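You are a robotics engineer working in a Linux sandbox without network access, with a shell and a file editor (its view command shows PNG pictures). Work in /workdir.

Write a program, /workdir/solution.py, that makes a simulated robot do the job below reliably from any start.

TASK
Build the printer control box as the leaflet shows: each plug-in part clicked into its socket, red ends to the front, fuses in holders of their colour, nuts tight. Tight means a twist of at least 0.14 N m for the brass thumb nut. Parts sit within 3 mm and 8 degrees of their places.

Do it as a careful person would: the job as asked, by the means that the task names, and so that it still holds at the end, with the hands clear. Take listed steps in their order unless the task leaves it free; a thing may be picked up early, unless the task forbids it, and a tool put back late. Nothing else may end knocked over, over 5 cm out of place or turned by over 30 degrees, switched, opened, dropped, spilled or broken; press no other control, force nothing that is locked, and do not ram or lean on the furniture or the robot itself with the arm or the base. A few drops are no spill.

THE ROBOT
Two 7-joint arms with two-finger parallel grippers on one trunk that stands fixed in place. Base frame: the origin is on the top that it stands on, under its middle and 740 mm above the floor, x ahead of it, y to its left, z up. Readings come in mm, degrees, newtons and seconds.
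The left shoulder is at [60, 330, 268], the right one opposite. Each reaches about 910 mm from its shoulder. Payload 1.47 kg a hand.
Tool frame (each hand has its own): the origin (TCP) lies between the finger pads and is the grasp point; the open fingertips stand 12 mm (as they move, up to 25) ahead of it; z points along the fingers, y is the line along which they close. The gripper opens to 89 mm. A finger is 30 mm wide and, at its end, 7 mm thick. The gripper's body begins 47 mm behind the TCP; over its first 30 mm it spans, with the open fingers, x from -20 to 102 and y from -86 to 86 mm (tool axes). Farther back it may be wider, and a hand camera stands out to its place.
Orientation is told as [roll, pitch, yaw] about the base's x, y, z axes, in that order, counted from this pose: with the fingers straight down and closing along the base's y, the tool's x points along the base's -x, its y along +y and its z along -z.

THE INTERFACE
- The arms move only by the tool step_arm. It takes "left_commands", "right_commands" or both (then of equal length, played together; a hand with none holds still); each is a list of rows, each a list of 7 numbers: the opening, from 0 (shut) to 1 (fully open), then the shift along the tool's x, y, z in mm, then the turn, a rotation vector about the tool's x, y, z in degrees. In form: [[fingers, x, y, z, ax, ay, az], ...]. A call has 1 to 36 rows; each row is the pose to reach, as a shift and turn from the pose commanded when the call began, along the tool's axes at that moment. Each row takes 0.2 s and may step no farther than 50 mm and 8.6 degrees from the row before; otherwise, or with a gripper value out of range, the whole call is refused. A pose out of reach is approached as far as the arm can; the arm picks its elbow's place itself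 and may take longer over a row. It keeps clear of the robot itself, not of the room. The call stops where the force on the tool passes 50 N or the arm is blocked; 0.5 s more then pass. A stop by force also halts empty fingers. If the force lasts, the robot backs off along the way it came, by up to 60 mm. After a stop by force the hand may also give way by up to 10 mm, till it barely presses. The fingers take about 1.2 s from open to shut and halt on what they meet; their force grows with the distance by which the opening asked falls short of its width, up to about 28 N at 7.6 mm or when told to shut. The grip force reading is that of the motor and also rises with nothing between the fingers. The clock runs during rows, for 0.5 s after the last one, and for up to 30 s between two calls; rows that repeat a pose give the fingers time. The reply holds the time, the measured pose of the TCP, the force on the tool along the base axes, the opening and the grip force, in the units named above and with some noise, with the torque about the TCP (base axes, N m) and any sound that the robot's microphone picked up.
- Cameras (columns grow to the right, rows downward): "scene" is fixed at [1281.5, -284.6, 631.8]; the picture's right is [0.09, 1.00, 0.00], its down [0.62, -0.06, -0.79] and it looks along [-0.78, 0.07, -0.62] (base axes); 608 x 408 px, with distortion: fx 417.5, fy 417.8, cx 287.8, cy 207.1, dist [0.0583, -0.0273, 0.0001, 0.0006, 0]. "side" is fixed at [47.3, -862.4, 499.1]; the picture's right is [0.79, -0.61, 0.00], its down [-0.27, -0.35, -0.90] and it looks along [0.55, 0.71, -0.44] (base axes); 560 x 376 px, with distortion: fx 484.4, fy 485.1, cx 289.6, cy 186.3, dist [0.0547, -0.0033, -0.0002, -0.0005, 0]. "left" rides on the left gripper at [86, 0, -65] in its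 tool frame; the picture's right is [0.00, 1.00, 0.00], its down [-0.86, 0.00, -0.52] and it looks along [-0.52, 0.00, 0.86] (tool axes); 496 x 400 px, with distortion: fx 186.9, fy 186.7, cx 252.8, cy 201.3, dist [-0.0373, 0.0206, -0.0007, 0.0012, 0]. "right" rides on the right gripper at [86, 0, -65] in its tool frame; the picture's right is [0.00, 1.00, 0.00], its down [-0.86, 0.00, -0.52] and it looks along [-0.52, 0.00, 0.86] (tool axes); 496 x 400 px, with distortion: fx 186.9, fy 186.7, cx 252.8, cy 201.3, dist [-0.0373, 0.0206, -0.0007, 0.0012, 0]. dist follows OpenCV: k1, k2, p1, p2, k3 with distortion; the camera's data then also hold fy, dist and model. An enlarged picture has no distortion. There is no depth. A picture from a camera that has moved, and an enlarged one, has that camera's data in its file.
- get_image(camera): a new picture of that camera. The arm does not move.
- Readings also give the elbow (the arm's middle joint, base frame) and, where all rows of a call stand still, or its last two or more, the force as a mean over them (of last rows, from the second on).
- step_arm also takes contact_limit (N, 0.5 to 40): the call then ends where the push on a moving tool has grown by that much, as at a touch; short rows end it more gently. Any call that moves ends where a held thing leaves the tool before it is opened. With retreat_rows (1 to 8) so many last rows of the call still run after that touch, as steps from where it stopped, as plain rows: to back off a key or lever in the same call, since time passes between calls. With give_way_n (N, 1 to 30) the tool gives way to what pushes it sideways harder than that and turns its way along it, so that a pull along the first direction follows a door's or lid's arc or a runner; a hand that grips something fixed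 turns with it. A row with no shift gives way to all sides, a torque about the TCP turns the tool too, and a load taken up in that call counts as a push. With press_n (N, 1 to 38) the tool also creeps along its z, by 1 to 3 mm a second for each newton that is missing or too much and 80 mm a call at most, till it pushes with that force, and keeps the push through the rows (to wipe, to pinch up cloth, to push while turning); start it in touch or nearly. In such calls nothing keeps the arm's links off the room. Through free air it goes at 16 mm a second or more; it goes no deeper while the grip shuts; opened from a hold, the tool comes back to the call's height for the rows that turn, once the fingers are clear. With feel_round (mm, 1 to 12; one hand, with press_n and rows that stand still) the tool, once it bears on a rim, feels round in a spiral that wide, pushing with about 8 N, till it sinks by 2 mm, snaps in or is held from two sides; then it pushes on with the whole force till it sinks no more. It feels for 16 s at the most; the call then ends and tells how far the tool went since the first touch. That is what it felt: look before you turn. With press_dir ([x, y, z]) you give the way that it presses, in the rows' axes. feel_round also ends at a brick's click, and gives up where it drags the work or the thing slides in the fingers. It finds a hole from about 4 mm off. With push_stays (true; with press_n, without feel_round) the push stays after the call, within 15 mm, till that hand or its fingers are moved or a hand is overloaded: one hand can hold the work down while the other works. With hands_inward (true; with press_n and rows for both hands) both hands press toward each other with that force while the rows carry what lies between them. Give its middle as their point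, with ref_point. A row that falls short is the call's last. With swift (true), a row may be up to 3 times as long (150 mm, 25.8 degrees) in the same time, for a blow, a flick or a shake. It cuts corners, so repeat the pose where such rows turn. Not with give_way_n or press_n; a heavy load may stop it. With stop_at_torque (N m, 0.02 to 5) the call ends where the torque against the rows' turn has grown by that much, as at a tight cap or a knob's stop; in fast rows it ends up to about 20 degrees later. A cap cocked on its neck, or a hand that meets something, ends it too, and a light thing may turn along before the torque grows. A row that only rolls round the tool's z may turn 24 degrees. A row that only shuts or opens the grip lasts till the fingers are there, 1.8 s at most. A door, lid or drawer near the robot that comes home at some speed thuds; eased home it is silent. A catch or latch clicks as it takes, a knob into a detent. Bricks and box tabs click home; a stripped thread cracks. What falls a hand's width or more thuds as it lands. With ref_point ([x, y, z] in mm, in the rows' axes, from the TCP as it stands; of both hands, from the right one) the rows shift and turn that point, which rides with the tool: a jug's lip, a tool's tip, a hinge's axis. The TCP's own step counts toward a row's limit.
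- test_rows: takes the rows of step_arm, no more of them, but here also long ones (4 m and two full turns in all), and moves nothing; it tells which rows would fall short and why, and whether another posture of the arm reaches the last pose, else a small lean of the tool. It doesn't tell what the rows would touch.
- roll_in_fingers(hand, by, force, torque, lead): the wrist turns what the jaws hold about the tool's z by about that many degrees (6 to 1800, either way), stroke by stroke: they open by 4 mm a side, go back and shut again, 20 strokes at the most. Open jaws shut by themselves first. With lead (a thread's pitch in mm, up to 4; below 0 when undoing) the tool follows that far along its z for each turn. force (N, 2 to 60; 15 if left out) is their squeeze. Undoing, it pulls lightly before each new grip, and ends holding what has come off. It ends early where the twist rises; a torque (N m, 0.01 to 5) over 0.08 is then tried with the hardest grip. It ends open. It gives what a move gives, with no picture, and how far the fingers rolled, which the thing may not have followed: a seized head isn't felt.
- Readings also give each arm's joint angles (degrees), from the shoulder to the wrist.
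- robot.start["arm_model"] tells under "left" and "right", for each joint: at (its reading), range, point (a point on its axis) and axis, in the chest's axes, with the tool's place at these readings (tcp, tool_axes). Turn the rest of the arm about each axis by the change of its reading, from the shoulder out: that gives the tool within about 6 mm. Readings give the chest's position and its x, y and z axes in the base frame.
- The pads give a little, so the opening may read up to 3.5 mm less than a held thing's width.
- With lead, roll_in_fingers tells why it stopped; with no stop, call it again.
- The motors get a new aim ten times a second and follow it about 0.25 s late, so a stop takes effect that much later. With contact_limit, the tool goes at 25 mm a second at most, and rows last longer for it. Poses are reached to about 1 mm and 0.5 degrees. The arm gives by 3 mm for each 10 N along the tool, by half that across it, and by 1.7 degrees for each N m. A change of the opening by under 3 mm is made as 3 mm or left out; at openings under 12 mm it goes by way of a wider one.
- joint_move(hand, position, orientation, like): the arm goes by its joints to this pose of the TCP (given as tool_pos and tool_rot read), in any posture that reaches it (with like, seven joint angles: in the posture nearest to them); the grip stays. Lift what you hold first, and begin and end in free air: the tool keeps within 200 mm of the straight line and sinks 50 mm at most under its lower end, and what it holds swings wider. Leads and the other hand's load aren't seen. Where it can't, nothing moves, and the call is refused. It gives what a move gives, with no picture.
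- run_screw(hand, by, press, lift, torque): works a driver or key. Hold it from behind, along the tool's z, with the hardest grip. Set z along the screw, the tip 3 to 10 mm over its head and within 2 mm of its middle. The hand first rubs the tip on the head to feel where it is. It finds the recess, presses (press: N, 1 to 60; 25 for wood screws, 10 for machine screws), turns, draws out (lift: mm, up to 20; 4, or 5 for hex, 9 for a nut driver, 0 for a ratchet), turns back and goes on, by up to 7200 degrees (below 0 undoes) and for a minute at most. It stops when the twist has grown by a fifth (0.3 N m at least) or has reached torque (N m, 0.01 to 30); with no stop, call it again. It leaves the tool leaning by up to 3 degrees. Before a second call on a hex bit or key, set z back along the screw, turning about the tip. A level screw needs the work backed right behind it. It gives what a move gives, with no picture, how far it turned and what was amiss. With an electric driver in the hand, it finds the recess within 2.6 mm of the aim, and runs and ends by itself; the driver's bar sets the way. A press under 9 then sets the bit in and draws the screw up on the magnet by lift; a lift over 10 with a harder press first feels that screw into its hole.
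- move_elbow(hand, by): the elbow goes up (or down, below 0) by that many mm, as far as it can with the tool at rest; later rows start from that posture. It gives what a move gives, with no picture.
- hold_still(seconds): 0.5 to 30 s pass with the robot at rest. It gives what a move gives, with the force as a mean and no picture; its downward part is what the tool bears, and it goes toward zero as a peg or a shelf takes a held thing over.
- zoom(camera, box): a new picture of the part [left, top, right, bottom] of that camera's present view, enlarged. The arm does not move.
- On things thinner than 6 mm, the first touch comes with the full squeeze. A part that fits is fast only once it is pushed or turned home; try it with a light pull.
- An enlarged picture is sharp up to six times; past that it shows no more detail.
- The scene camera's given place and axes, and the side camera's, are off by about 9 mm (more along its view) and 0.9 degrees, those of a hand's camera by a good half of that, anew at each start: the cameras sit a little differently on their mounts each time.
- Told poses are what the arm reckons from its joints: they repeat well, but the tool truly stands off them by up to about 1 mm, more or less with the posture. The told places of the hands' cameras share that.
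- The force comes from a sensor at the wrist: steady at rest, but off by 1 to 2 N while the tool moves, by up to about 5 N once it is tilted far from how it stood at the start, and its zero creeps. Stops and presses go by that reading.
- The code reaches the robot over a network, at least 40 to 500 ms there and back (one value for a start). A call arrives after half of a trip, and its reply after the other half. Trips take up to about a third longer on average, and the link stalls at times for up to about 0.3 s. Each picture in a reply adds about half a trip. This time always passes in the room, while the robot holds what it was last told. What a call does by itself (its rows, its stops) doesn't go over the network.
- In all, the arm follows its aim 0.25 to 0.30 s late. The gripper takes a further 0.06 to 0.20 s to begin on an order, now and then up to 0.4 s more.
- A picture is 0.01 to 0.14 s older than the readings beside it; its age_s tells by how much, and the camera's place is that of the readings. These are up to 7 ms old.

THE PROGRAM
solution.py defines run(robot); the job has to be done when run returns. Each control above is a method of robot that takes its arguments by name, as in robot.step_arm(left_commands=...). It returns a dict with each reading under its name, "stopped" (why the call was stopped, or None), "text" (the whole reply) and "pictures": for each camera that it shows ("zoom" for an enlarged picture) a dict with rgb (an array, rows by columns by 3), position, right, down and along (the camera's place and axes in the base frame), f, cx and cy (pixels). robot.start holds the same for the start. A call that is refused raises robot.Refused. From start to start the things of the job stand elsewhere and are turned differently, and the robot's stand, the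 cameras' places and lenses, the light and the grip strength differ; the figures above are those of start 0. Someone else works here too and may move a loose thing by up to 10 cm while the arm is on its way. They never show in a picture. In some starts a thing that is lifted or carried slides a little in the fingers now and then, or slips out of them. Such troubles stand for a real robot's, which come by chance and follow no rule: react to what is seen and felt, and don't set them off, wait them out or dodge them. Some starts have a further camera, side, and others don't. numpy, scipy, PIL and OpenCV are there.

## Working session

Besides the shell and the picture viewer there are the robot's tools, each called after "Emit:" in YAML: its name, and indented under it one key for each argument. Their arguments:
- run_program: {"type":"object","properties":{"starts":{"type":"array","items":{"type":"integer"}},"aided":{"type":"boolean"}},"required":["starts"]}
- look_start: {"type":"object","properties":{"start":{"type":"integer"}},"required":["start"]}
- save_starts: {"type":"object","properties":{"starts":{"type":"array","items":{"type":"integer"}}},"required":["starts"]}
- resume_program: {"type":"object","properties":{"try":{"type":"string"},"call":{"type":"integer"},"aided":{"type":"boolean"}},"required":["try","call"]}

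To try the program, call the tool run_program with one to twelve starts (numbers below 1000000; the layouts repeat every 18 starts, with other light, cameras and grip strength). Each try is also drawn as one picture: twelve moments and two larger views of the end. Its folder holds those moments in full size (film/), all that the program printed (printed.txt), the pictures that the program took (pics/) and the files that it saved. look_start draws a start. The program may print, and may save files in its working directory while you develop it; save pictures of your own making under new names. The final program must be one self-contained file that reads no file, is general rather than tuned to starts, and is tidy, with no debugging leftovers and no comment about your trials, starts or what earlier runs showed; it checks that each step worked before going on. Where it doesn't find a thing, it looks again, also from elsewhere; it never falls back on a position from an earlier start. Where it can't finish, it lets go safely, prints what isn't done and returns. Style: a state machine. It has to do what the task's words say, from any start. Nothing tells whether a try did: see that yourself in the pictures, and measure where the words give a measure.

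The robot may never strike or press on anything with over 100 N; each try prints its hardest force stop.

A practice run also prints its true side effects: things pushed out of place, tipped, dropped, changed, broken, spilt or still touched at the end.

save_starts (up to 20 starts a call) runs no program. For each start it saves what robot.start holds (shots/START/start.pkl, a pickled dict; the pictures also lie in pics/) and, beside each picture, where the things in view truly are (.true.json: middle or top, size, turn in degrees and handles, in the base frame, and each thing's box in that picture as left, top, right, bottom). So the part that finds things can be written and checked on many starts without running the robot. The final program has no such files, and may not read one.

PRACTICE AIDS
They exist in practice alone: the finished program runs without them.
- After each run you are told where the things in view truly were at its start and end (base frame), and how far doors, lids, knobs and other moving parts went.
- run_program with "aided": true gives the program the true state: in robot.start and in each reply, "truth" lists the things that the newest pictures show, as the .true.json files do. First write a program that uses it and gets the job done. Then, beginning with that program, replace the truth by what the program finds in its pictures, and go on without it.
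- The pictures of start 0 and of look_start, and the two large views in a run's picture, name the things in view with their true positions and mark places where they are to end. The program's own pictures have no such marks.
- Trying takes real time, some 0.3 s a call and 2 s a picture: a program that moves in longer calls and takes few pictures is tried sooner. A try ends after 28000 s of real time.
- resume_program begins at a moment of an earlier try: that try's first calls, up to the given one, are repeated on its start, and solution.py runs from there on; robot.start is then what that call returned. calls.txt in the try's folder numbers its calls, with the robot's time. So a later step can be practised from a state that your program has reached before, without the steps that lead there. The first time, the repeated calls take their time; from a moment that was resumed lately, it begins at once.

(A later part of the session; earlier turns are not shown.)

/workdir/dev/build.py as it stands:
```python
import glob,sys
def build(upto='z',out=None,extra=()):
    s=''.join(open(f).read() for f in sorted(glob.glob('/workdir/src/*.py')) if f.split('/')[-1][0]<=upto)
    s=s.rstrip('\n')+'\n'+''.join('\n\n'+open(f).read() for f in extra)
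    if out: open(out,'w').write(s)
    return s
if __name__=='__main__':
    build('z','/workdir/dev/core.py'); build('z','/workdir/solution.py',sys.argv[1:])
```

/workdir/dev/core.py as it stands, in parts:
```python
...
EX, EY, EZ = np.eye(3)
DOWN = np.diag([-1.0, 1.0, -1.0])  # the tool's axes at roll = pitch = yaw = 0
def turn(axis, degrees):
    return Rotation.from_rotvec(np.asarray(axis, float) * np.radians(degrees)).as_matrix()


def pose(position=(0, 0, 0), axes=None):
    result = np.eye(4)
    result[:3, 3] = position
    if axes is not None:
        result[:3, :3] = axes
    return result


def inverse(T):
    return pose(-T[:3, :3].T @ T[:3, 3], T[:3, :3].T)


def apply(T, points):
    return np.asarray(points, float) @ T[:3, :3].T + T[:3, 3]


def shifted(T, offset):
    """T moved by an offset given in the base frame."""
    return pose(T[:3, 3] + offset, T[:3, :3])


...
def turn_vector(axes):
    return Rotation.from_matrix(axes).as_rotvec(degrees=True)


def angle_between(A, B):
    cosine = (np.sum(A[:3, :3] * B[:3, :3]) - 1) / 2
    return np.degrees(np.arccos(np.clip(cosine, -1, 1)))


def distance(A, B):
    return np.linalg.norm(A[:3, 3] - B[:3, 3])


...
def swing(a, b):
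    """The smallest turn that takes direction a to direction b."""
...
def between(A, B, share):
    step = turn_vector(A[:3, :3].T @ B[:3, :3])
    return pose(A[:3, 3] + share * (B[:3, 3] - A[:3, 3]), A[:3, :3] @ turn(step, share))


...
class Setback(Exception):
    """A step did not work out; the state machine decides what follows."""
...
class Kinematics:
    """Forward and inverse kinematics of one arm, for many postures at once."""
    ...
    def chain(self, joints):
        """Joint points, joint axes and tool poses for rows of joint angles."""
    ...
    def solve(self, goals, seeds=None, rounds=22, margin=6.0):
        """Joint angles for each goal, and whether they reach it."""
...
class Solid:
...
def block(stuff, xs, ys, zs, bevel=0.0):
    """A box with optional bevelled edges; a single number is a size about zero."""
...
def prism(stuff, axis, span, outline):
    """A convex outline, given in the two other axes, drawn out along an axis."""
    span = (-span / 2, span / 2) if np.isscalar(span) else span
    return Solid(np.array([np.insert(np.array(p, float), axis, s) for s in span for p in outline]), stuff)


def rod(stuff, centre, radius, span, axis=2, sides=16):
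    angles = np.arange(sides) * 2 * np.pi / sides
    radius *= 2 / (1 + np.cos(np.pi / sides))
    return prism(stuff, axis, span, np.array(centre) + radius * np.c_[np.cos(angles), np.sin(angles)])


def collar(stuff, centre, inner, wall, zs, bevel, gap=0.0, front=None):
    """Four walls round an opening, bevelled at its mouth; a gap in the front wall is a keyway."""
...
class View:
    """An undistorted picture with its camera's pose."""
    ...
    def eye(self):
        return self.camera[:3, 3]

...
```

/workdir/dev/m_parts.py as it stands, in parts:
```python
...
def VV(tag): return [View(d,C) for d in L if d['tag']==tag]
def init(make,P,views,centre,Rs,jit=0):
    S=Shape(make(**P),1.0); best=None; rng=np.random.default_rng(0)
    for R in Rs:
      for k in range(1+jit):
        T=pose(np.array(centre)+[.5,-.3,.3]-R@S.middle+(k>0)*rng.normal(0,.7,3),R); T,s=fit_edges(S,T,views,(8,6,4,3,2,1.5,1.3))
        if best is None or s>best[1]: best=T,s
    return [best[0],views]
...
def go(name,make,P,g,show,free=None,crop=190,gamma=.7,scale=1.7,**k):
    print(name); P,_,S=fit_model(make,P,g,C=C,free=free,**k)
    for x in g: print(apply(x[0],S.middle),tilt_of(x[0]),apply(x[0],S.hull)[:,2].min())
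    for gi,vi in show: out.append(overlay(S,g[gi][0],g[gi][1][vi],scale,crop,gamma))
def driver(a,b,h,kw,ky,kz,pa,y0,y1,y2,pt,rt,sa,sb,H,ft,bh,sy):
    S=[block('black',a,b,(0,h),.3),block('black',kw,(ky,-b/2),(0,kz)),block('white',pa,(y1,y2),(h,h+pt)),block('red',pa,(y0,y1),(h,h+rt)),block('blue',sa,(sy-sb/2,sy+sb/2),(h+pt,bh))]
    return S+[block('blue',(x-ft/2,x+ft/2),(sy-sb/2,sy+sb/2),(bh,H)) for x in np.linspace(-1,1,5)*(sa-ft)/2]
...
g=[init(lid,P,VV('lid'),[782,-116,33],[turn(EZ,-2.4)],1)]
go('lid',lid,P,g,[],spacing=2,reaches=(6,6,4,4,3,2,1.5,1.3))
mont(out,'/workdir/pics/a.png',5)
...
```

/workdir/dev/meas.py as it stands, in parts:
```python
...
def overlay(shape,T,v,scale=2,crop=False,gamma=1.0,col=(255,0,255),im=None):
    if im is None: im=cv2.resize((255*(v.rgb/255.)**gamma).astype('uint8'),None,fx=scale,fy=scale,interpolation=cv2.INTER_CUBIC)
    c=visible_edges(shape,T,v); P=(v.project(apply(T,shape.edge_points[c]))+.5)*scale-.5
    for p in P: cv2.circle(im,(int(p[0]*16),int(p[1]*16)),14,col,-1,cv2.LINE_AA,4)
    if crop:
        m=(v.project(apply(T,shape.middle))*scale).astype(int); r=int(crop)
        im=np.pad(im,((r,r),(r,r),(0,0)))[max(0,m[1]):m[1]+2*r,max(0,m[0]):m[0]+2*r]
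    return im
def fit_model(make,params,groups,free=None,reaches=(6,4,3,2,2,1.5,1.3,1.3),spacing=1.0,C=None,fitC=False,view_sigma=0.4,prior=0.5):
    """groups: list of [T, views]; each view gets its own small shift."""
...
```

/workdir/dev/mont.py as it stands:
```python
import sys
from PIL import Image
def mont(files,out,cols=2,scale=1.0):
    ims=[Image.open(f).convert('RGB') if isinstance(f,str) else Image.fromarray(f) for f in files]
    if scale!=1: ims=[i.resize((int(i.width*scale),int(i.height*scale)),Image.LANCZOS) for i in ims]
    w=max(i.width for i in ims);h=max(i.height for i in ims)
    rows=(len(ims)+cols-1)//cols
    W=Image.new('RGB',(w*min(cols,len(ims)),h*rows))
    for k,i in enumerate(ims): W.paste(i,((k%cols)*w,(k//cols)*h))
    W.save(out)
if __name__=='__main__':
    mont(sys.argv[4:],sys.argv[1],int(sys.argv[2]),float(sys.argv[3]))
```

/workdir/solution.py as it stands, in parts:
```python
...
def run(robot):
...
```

View /workdir/pics/a.png

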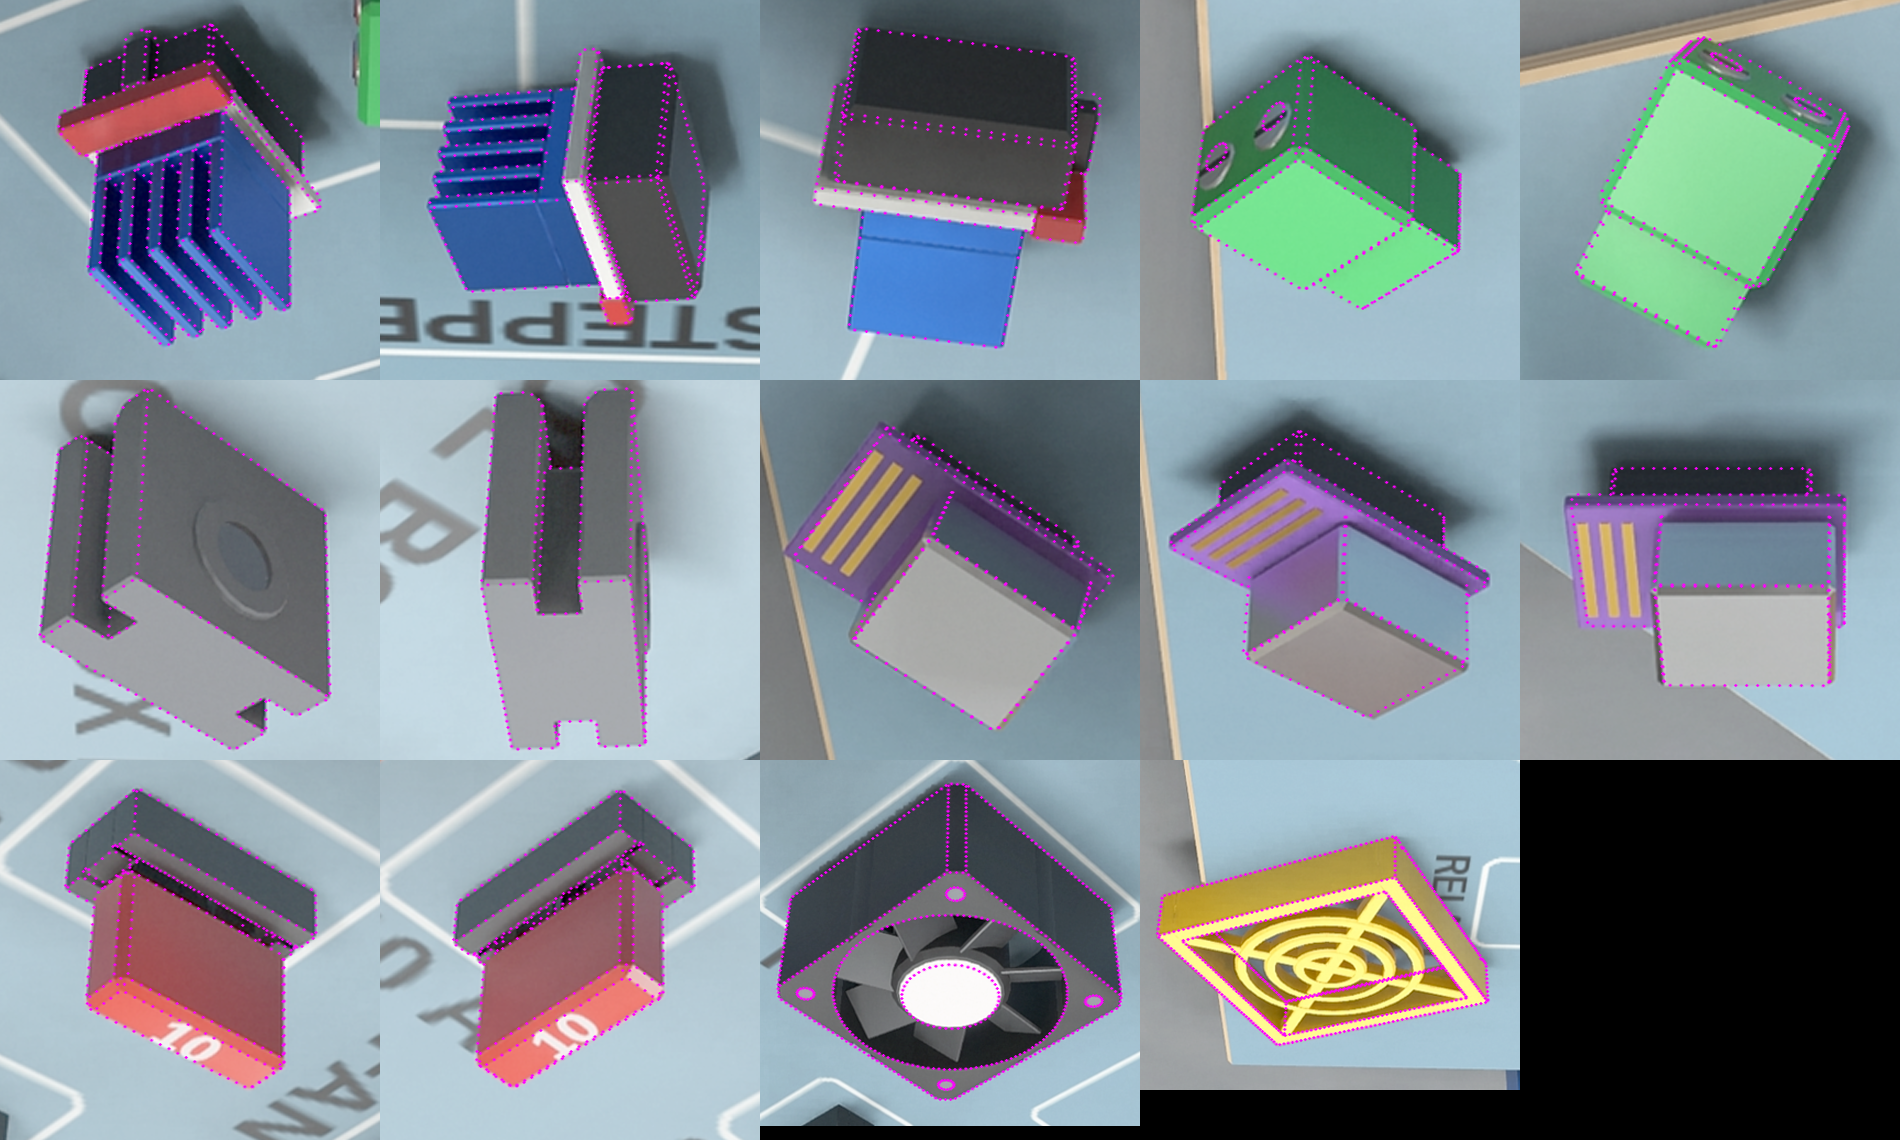

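View /workdir/pics/b.png

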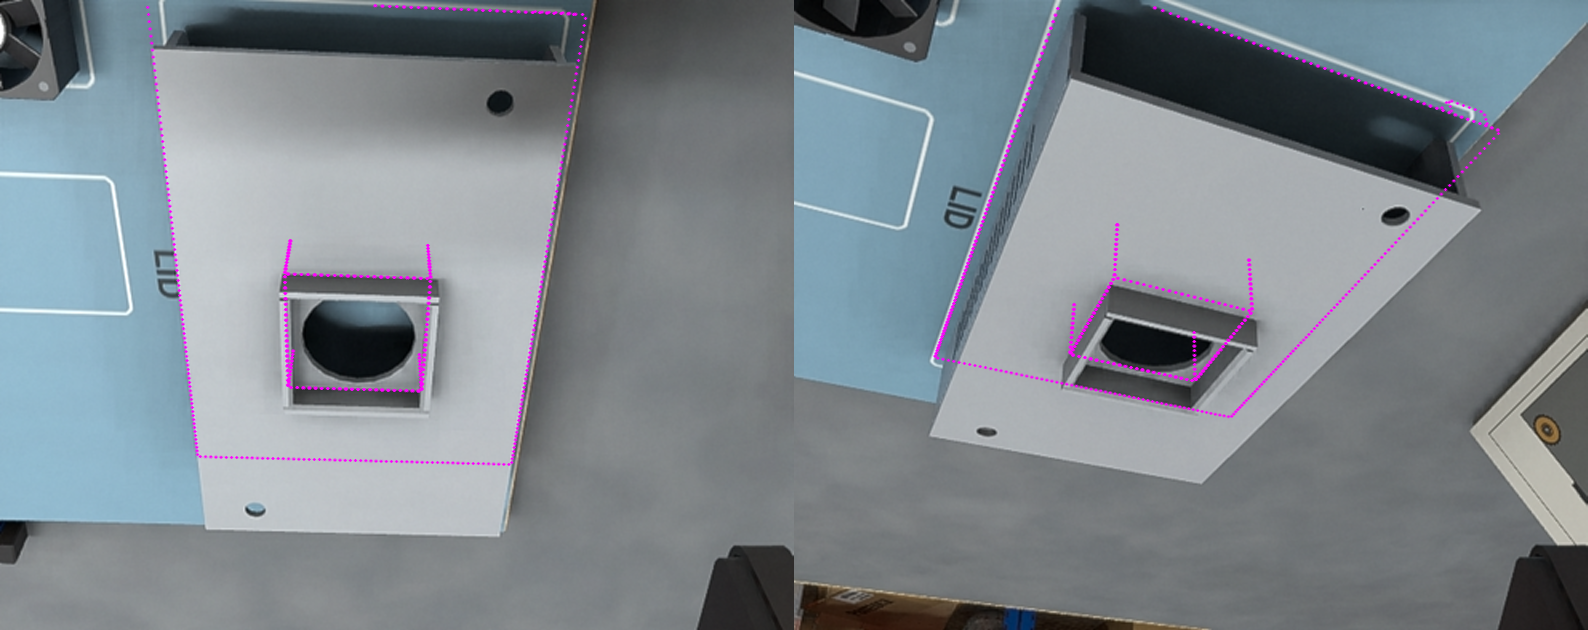

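```bash
cd /workdir/dev && python3 - <<'EOF'
s=open('m_parts.py').read()
head=s[:s.index('def driver')]
lid=s[s.index('def lid'):s.index("go('lid'")]
exec(head+lid+"go('lid',lid,P,g,[],spacing=2,reaches=(1.3,1.2,1,1,1),prior=5)\n"+'''
V=VV('nut'); K=pose([532.77,-210.57,12.3],turn(EZ,-2.46))
L1=pickle.load(open('/workdir/runs/004_start0/log1.pkl','rb')); V+=[View(d,C) for d in L1[15:18]]
def nut(r,H,h,R): return [rod('brass',(0,0),r,(0,H),sides=24),rod('black',(0,0),h,(H-1,H+.05)),rod('white',(0,0),R,(H-1,H+.02))]
P=dict(r=10,H=10,h=2.4,R=4.5)
g=[init(nut,P,V,apply(K,[35.2,120.1,5]),[np.eye(3)],2)]
go('nut',nut,P,g,[(0,1)],reaches=(3,2,2,1.5,1.2))
''')
EOF
cd /workdir && cat > src/d_models.py <<'EOF'
# ----------------------------------------------------------------------------
# The kit: its parts, and their places as the leaflet shows them.
# Every part's frame has its origin under its foot, z up and -y to the front.
# ----------------------------------------------------------------------------
SIGNS = (-1, 1)
PCB_TOP = 1.6
PLUG_HEIGHT = 7.0
PINS = [(62, -40), (-62, -40), (-62, 40), (62, 28)]
STUDS = [(-79, 36), (79, -36)]
DRIVER_SOCKETS = [(x, 27) for x in (-46, -23, 0, 23, 46)]
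TERMINAL_SOCKETS = [(x, -33) for x in (-43, -19, 5)]
RELAY_SOCKET, WIFI_SOCKET = (44, -3), (-46, -3)
FUSE_SOCKETS = {"yellow": (48, -31), "red": (29, -31)}


def plug(stuff, width, depth, keyed=False):
    corners = [(sx * (width / 2 - inset), sy * (depth / 2 - inset), z)
               for sx in SIGNS for sy in SIGNS for inset, z in ((0.7, 0), (0, 0.7), (0, PLUG_HEIGHT + 0.4))]
    key = [block(stuff, 2.4, (-depth / 2 - 2, -depth / 2), (0.6, PLUG_HEIGHT))] if keyed else []
    return [Solid(np.array(corners), stuff)] + key


def driver_solids():
    fins = [block("blue", (x - 0.6, x + 0.6), 12.9, (11.8, 21.8)) for x in np.linspace(-5.85, 5.85, 5)]
    return plug("black", 13, 18, True) + fins + [
        block("white", 15.2, (-7, 10.2), (7, 8.6)), block("red", 15.2, (-11, -7), (7, 9.2)), block("blue", 12.9, 12.9, (8.6, 11.8))]


def terminal_solids():
    screws = [rod("metal", (x, 0), 2.3, (20, 21.2)) for x in (-3.8, 3.8)]
    mouths = [block("black", (x - 2.2, x + 2.2), (-6.1, -5), (9.5, 14.5)) for x in (-3.8, 3.8)]
    return plug("green", 13, 9, True) + [block("green", 15, 12, (7, 21), 0.8)] + screws + mouths


def relay_solids():
    return plug("black", 16, 12) + [block("blue", 19, 15, (7, 22), 0.8)]


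def wifi_solids():
    tracks = [block("brass", (x - 0.5, x + 0.5), 12, (8, 8.65)) for x in (-10.5, -8.5, -6.5)]
    return plug("black", 18, 11, True) + tracks + [
        block("purple", 24.8, 16, (7, 8.6)), block("metal", (-4.4, 11.4), 13.2, (8, 17.5), 0.5)]


def fuse_solids(colour):
    return plug("black", 3.6, 15.4) + [block(colour, 5.4, 19, (6.8, 20), 0.8)]


def grommet_solids():
    outline = [(1.85, 22), (6, 22), (6, 0), (3.2, 0), (1.85, 1.4)]
    flanges = [prism("black", 1, 23.6, [(sign * x, z) for x, z in outline]) for sign in SIGNS]
    return flanges + [block("black", 3.7, 15.4, (4.5, 22))]


def fan_solids():
    outline = [(sx * x, sy * y) for sx in SIGNS for sy in SIGNS for x, y in ((20, 18), (18, 20))]
    marks = [rod("metal", (16 * sx, 16 * sy), 1.4, (19, 20.05)) for sx in SIGNS for sy in SIGNS]
    return marks + [prism("black", 2, (0, 20), outline), rod("white", (0, 0), 7.7, (19, 20.2), sides=24),
                    rod("black", (0, 0), 18.4, (19, 20.1), sides=32)]


def guard_solids():
    bars = [prism("yellow", 2, (7.4, 8.95), [(sign * x, y) for x, y in ((-21, -19.9), (-19.9, -21), (21, 19.9), (19.9, 21))])
            for sign in SIGNS]
    return collar("yellow", (0, 0), (40.6, 40.6), 3.2, (9, 0), 0.8) + bars


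def nut_solids():
    return [rod("brass", (0, 0), 10, (0, 10), sides=24), rod("black", (0, 0), 2.4, (-0.05, 10.05))]


def lid_solids():
    skirts = [block("grey", 173, sorted((52 * sign, 55 * sign)), (0, 30)) for sign in SIGNS]
    holes = [rod("hole", stud, 3.5, (32, 33.05)) for stud in STUDS] + [rod("hole", (0, 0), 17, (32, 33.05), sides=24)]
    return [block("grey", 180, 110, (30, 33))] + skirts + holes + collar("grey", (0, 0), (40.8, 40.8), 3, (33, 43), 1.2)


def mainboard_solids():
    zs = (PCB_TOP, PCB_TOP + 6)
    solids = [block("green", 136, 92, (0, PCB_TOP)), block("metal", 36, (-9, 3), (PCB_TOP, 5))]
    solids += [block("metal", (x - 1, x + 1), (-9, 3), (5, 21.6)) for x in np.linspace(-17, 17, 9)]
    solids += collar("blue", RELAY_SOCKET, (16.6, 12.6), 2.1, zs, 0.8) + collar("purple", WIFI_SOCKET, (18.6, 11.6), 2.1, zs, 0.8, 4)
    for at in DRIVER_SOCKETS:
        solids += collar("black", at, (13.6, 18.6), 2.1, zs, 0.8, 4, "red")
    for at in TERMINAL_SOCKETS:
        solids += collar("green", at, (13.6, 9.6), 2.1, zs, 0.8, 4)
    for colour, at in FUSE_SOCKETS.items():
        solids += collar(colour, at, (4.2, 16), 2.1, (PCB_TOP, PCB_TOP + 6.5), 0.8)
    for at in PINS:
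        solids += [rod("brass", at, 4, (1, PCB_TOP + 0.04)), rod("hole", at, 2.35, (1, PCB_TOP + 0.08))]
    return solids


def box_walls():
    walls = []
    for sign in SIGNS:
        xs, notch = sorted((87 * sign, 90 * sign)), 12 * sign
        walls += [block("orange", 174, sorted((52 * sign, 55 * sign)), (0, 16)), block("orange", xs, (notch - 8, notch + 8), (0, 28))]
        walls += [prism("orange", 0, xs, [(55 * u, 0), (55 * u, 46), (notch + 10 * u, 46), (notch + 8 * u, 44), (notch + 8 * u, 0)])
                  for u in SIGNS]
        walls += [block("black", 195.2, sorted((55 * sign, 62.6 * sign)), (0, 3.9)),
                  block("black", sorted((90 * sign, 97.6 * sign)), 110, (0, 3.9))]
    for stud in STUDS:
        walls += [rod("orange", stud, 7, (4, 46)), rod("metal", stud, 2.5, (46, 61))]
    return walls + [block("orange", 174, 104, (0, 4))]


def box_bosses():
    return ([rod("orange", at, 4.5, (4, 10)) for at in PINS + [(20, 0), (-20, 0), (62, 41)]]
            + [rod("orange", at, 1.9, (10, 16)) for at in PINS])


EOF
cat > src/g_boxes.py <<'EOF'
# ----------------------------------------------------------------------------
# Clearance between sets of oriented boxes
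# ----------------------------------------------------------------------------
@dataclass
class Boxes:
    centres: np.ndarray
    axes: np.ndarray
    halves: np.ndarray

    @staticmethod
    def around(solids):
        low, high = (np.array([f(solid.corners, axis=0) for solid in solids]) for f in (np.min, np.max))
        return Boxes((low + high) / 2, np.tile(np.eye(3), (len(low), 1, 1)), (high - low) / 2)

    @staticmethod
    def join(sets):
        return Boxes(*(np.concatenate([getattr(s, name) for s in sets]) for name in ("centres", "axes", "halves")))

    def at(self, T):
        return Boxes(apply(T, self.centres), T[:3, :3] @ self.axes, self.halves)

    def grown(self, by):
        return Boxes(self.centres, self.axes, self.halves + by)

    def distances(self, points):
        """From each point to each box."""
        local = np.einsum("pbi,bij->pbj", points[:, None] - self.centres, self.axes)
        return np.linalg.norm(np.maximum(np.abs(local) - self.halves, 0), axis=2)

    def clearance(self, others, shifts=np.zeros((1, 3)), enough=25.0):
        """The gap to the other boxes, for each shift of these; below zero they overlap."""
        sweep = np.linalg.norm(self.halves, axis=1) + np.linalg.norm(shifts, axis=1).max() + enough
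        i, j = np.nonzero(others.distances(self.centres) < sweep[:, None])
        A, B = self.axes[i].transpose(0, 2, 1), others.axes[j].transpose(0, 2, 1)
        skew = np.cross(A[:, :, None], B[:, None]).reshape(-1, 9, 3)
        length = np.linalg.norm(skew, axis=2, keepdims=True)
        lines = np.concatenate([A, B, np.where(length > 1e-3, skew / np.maximum(length, 1e-3), A[:, :1])], 1)
        spans = (np.abs(lines @ self.axes[i]) @ self.halves[i, :, None] + np.abs(lines @ others.axes[j]) @ others.halves[j, :, None])
        apart = lines @ (self.centres[i] - others.centres[j])[:, :, None]
        near = (np.abs(apart) - spans).max((1, 2), initial=-np.inf) < np.linalg.norm(shifts, axis=1).max() + enough
        return (np.abs(apart[near] + lines[near] @ shifts.T) - spans[near]).max(1).min(0, initial=enough)


# ----------------------------------------------------------------------------
# The hand's and the arm's bulk
# ----------------------------------------------------------------------------
FULL_OPENING = 89.0
PAD_HALF_WIDTH = 15.0
CAMERA_MOUNT = pose([86, 0, -65], np.array([[0, 1, 0], [-0.856, 0, -0.517], [-0.517, 0, 0.856]]).T)


def fingertip(opening):
    """How far the fingertips stand ahead of the TCP; they swing on 55 mm links."""
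    return np.sqrt(55**2 - ((opening - 18) / 2) ** 2) - 29.8


def hand_boxes(opening, shut_to=None):
    """The hand in its own frame, with the room that the fingers sweep while they shut."""
    shut_to = opening if shut_to is None else shut_to
    tip, inner, outer = max(fingertip(opening), fingertip(shut_to)), shut_to / 2, opening / 2
    solids = [block("", 46, 110, (-77, -44)), block("", 82, 136, (-150, -74)), block("", (20, 108), 66, (-130, -45)),
              block("", 96, 96, (-295, -150))]
    for sign in SIGNS:
        for width, thick, zs in ((2 * PAD_HALF_WIDTH, 7.2, (tip - 3, tip)), (32, 8.2, (tip - 17, tip - 3)), (32, 10.5, (tip - 42, tip - 17)),
                                 (20, 18, (tip - 42, tip - 17)), (34, 35, (tip - 62, tip - 42)), (34, 43, (-95, tip - 58))):
            solids.append(block("", width, sorted((sign * inner, sign * (outer + thick))), zs))
    return Boxes.around(solids)


def link_boxes(points):
    """The elbow, the forearm and the wrist, from the arm's joint points."""
    sets = []
    for a, b, radius in ((points[2], points[3], 70), (points[3], points[4], 52), (points[4], points[4] + (points[6] - points[4]) / 3, 50)):
        bar = Boxes.around([block("", 2 * radius, 2 * radius, (-radius, np.linalg.norm(b - a) + radius))])
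        sets.append(bar.at(pose(a, swing(EZ, b - a))))
    return Boxes.join(sets)


EOF
cat > src/j_arm.py <<'EOF'
# ----------------------------------------------------------------------------
# Moving one arm
# ----------------------------------------------------------------------------
class Arm:
    """One arm with its hand and camera; poses are those of the TCP in the base frame."""

    def __init__(self, robot, side):
        self.robot, self.side = robot, side
        self.kinematics = Kinematics(robot.start, side)
        self.readings = dict(robot.start)
        self.aim = self.tool
        self.opening = FULL_OPENING
        self.correction = np.eye(4)  # from the camera's told pose to its true one
        self.load = None  # boxes of what the hand holds, in the tool's frame
        self.stopped = None
        self.clicked = False

    def reading(self, name):
        return np.array(self.readings[f"{self.side}_{name}"], float)

    @property
    def tool(self):
        return pose(self.reading("tool_pos"), Rotation.from_euler("xyz", self.reading("tool_rot"), degrees=True).as_matrix() @ DOWN)

    @property
    def joints(self):
        return self.reading("joint angles")

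    @property
    def width(self):
        return float(self.reading("grip_width"))

    @property
    def force(self):
        return self.reading("contact_force")

    def call(self, control, **arguments):
        try:
            reply = getattr(self.robot, control)(**arguments)
        except self.robot.Refused as refusal:
            raise Setback(f"{control} was refused: {refusal}") from refusal
        self.readings.update(reply)
        self.stopped = reply.get("stopped")
        self.clicked |= "click" in reply["text"]
        return reply

    def play(self, poses, **options):
        """Runs the poses as rows; whether they ran to their end."""
        for first in range(0, len(poses), 36):
            batch, back = poses[first:first + 36], inverse(self.aim)
            steps = [back @ T for T in batch]
            rows = [[float(v) for v in (self.opening / FULL_OPENING, *s[:3, 3], *turn_vector(s[:3, :3]))] for s in steps]
            self.call("step_arm", **{f"{self.side}_commands": rows}, **options)
            astray = distance(self.tool, batch[-1]) > 12 or angle_between(self.tool, batch[-1]) > 4
            self.aim = self.tool if self.stopped or astray or "press_n" in options else batch[-1]
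            if self.stopped or astray:
                return False
        return True

    def line(self, *goals, stride=40.0, rest=0, **options):
        """Goes straight through the goals; whether it got there."""
        poses = [self.aim]
        for goal in goals:
            start = poses[-1]
            count = int(max(distance(start, goal) / stride, angle_between(start, goal) / 8.0)) + 1
            poses += [between(start, goal, (k + 1) / count) for k in range(count)]
        return self.play(poses[1:] + poses[-1:] * rest, **options)

    def set_opening(self, opening):
        opening = float(np.clip(opening, 0, FULL_OPENING))
        if abs(opening - self.opening) > 0.5:
            self.opening = opening
            self.play([self.aim])

    def swing_to(self, goal, joints):
        rotation = Rotation.from_matrix(goal[:3, :3] @ DOWN).as_euler("xyz", degrees=True)
        self.call("joint_move", hand=self.side, position=goal[:3, 3].tolist(), orientation=rotation.tolist(), like=joints.tolist())
        arrived = not self.stopped and distance(self.tool, goal) < 4
        self.aim = goal if arrived else self.tool
        if not arrived:
            raise Setback(f"the arm did not get there: {self.stopped}")

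    def fold_away(self):
        """Raises the forearm, which leaves the upper arm where it stands."""
        postures = self.joints + np.arange(0, 100, 5.0)[:, None] * np.array([0, 0, 0, -1, 0, 1, 0])
        postures = np.clip(postures, self.kinematics.limits[:, 0] + 8, self.kinematics.limits[:, 1] - [8, 8, 8, 8, 8, 50, 8])
        postures[:, :3] = self.joints[:3]
        points, _, tools = self.kinematics.chain(postures)
        best = np.argmax(np.minimum(points[:, 4, 2] - points[:, 3, 2], 300))
        self.swing_to(tools[best], postures[best])

    def bulk(self):
        hand = hand_boxes(self.width)
        return hand if self.load is None else Boxes.join([hand, self.load])

    def sweep_is_clear(self, start, end, obstacles):
        count = int(np.abs(end - start) @ [1, 1, 0.7, 0.7, 0.4, 0.4, 0.2] / 3) + 2
        points, _, tools = self.kinematics.chain(np.linspace(start, end, count))
        bulk = self.bulk()
        chord = np.linspace(tools[0, :3, 3], tools[-1, :3, 3], 20)
        if np.linalg.norm(tools[:, None, :3, 3] - chord, axis=2).min(1).max() > 170 or tools[:, 2, 3].min() < chord[:, 2].min() - 40:
            return False
        return all(bulk.at(tools[k]).clearance(obstacles, enough=9.0)[0] > 8 for k in range(count)) and all(
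            link_boxes(points[k]).clearance(obstacles, enough=1.0)[0] > -25 for k in range(0, count, 3))

    def travel(self, goal, obstacles, joints=None):
        """Rises as far as needed, swings over into the elbow-up posture and comes down on the goal."""
        if joints is None:
            (joints,), (reached,) = self.kinematics.solve(goal)
            if not reached:
                raise Setback("the pose is out of reach")
        here = self.aim
        for level in min(here[2, 3], goal[2, 3]) + np.array([0, 25, 50, 80, 120, 170, 230]):
            ends = [shifted(T, EZ * max(level - T[2, 3], 0)) for T in (here, goal)]
            postures, reached = self.kinematics.solve(ends, np.array([self.joints, joints]), margin=1.0)
            if reached.all() and self.sweep_is_clear(*postures, obstacles):
                break
        else:
            raise Setback("there is no clear way")
        if distance(ends[0], here) > 1 and not self.line(ends[0]):
            raise Setback(f"the arm could not rise: {self.stopped}")
        self.swing_to(ends[1], postures[1])
        if distance(ends[1], goal) > 1 and not self.line(goal):
            raise Setback(f"the arm could not come down: {self.stopped}")

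    def look(self, points, border=4.0):
        """An enlarged picture of the hand's camera that takes in the points."""
        lens = self.robot.start["pictures"][self.side]
        size = np.array(lens["rgb"].shape[1::-1])
        local = apply(inverse(self.tool @ CAMERA_MOUNT @ self.correction), points)
        depth = np.maximum(local[:, 2:], 20)
        flat = np.clip(local[:, :2] / depth, -1.4, 1.4)
        squared = np.minimum(np.sum(flat**2, 1, keepdims=True), 2.0)
        k1, k2 = lens.get("dist", (0, 0))[:2]
        pixels = (lens["cx"], lens["cy"]) + lens["f"] * flat * (1 + k1 * squared + k2 * squared**2)
        low, high = (pixels - lens["f"] * border / depth).min(0), (pixels + lens["f"] * border / depth).max(0)
        half = size / 2 * np.clip(np.max((high - low) / size), 1 / 6, 1)
        middle = np.clip((low + high) / 2, half, size - half)
        box = [int(round(v)) for v in (*(middle - half), *(middle + half))]
        return View(self.call("zoom", camera=self.side, box=box)["pictures"]["zoom"], self.correction)


EOF
```

```text
lid
score [0.74, 0.73, 0.77, 0.69]
X=181.07, Y=109.78, H=33.18, t=-0.02, sx=172.73, sy=54.90, st=2.95, fi=40.59, fw=3.14, fh=9.83, fb=1.15, fx=0.34, fy=0.12, hr=3.48, R=17.47
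[ 781.72 -116.79   32.78] 0.18032480354118885 10.952628921825685
nut
score [0.57, 0.4, 0.35, 0.52, 0.48, 0.52]
r=9.78, H=11.13, h=2.75, R=4.25
[573.02 -92.24  17.27] 1.3054227180899933 11.460126633182016
```

```bash
cd /workdir && ls -la . dev src && cat dev/build.py
```

```text
.:
total 48
drwxr-xr-x  8 agent agent  4096 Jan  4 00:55 .
drwxr-xr-x 22 root  root   4096 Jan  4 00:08 ..
drwxr-xr-x  2 agent agent  4096 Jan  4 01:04 dev
drwxr-xr-x  2 agent agent  4096 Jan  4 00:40 pics
drwxr-xr-x  9 agent agent  4096 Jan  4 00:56 runs
drwxr-xr-x 27 agent agent  4096 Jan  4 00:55 shots
-rw-r--r--  1 agent agent 12165 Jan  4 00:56 solution.py
drwxr-xr-x  2 agent agent  4096 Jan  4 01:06 src
drwxr-xr-x  3 agent agent  4096 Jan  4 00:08 start0

dev:
total 84
drwxr-xr-x 2 agent agent  4096 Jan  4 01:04 .
drwxr-xr-x 8 agent agent  4096 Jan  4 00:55 ..
-rw-r--r-- 1 agent agent   278 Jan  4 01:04 C0.pkl
-rw-r--r-- 1 agent agent   393 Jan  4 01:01 build.py
-rw-r--r-- 1 agent agent 19406 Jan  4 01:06 core.py
-rw-r--r-- 1 agent agent   589 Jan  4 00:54 k0.py
-rw-r--r-- 1 agent agent  2445 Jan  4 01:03 m_board.py
-rw-r--r-- 1 agent agent  1953 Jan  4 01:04 m_box.py
-rw-r--r-- 1 agent agent  1470 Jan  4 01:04 m_box2.py
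-rw-r--r-- 1 agent agent  4708 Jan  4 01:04 m_parts.py
-rw-r--r-- 1 agent agent  3435 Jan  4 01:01 meas.py
-rw-r--r-- 1 agent agent   597 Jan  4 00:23 mont.py
-rw-r--r-- 1 agent agent  1188 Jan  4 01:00 rect.py
-rw-r--r-- 1 agent agent  7713 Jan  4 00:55 t1.py
-rw-r--r-- 1 agent agent  2177 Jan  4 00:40 xlib.py

src:
total 56
drwxr-xr-x 2 agent agent 4096 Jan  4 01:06 .
drwxr-xr-x 8 agent agent 4096 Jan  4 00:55 ..
-rw-r--r-- 1 agent agent 2359 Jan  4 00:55 a_base.py
-rw-r--r-- 1 agent agent 4742 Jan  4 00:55 b_kin.py
-rw-r--r-- 1 agent agent 6015 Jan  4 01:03 c_shapes.py
-rw-r--r-- 1 agent agent 5250 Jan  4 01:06 d_models.py
-rw-r--r-- 1 agent agent 6292 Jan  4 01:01 e_vision.py
-rw-r--r-- 1 agent agent 4036 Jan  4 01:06 g_boxes.py
-rw-r--r-- 1 agent agent 7105 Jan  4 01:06 j_arm.py
import glob,sys
def build(upto='z',out=None,extra=()):
    s=''.join(open(f).read() for f in sorted(glob.glob('/workdir/src/*.py')) if f.split('/')[-1][0]<=upto)
    s=s.rstrip('\n')+'\n'+''.join('\n\n'+open(f).read() for f in extra)
    if out: open(out,'w').write(s)
    return s
if __name__=='__main__':
    build('z','/workdir/dev/core.py'); build('z','/workdir/solution.py',sys.argv[1:])
```

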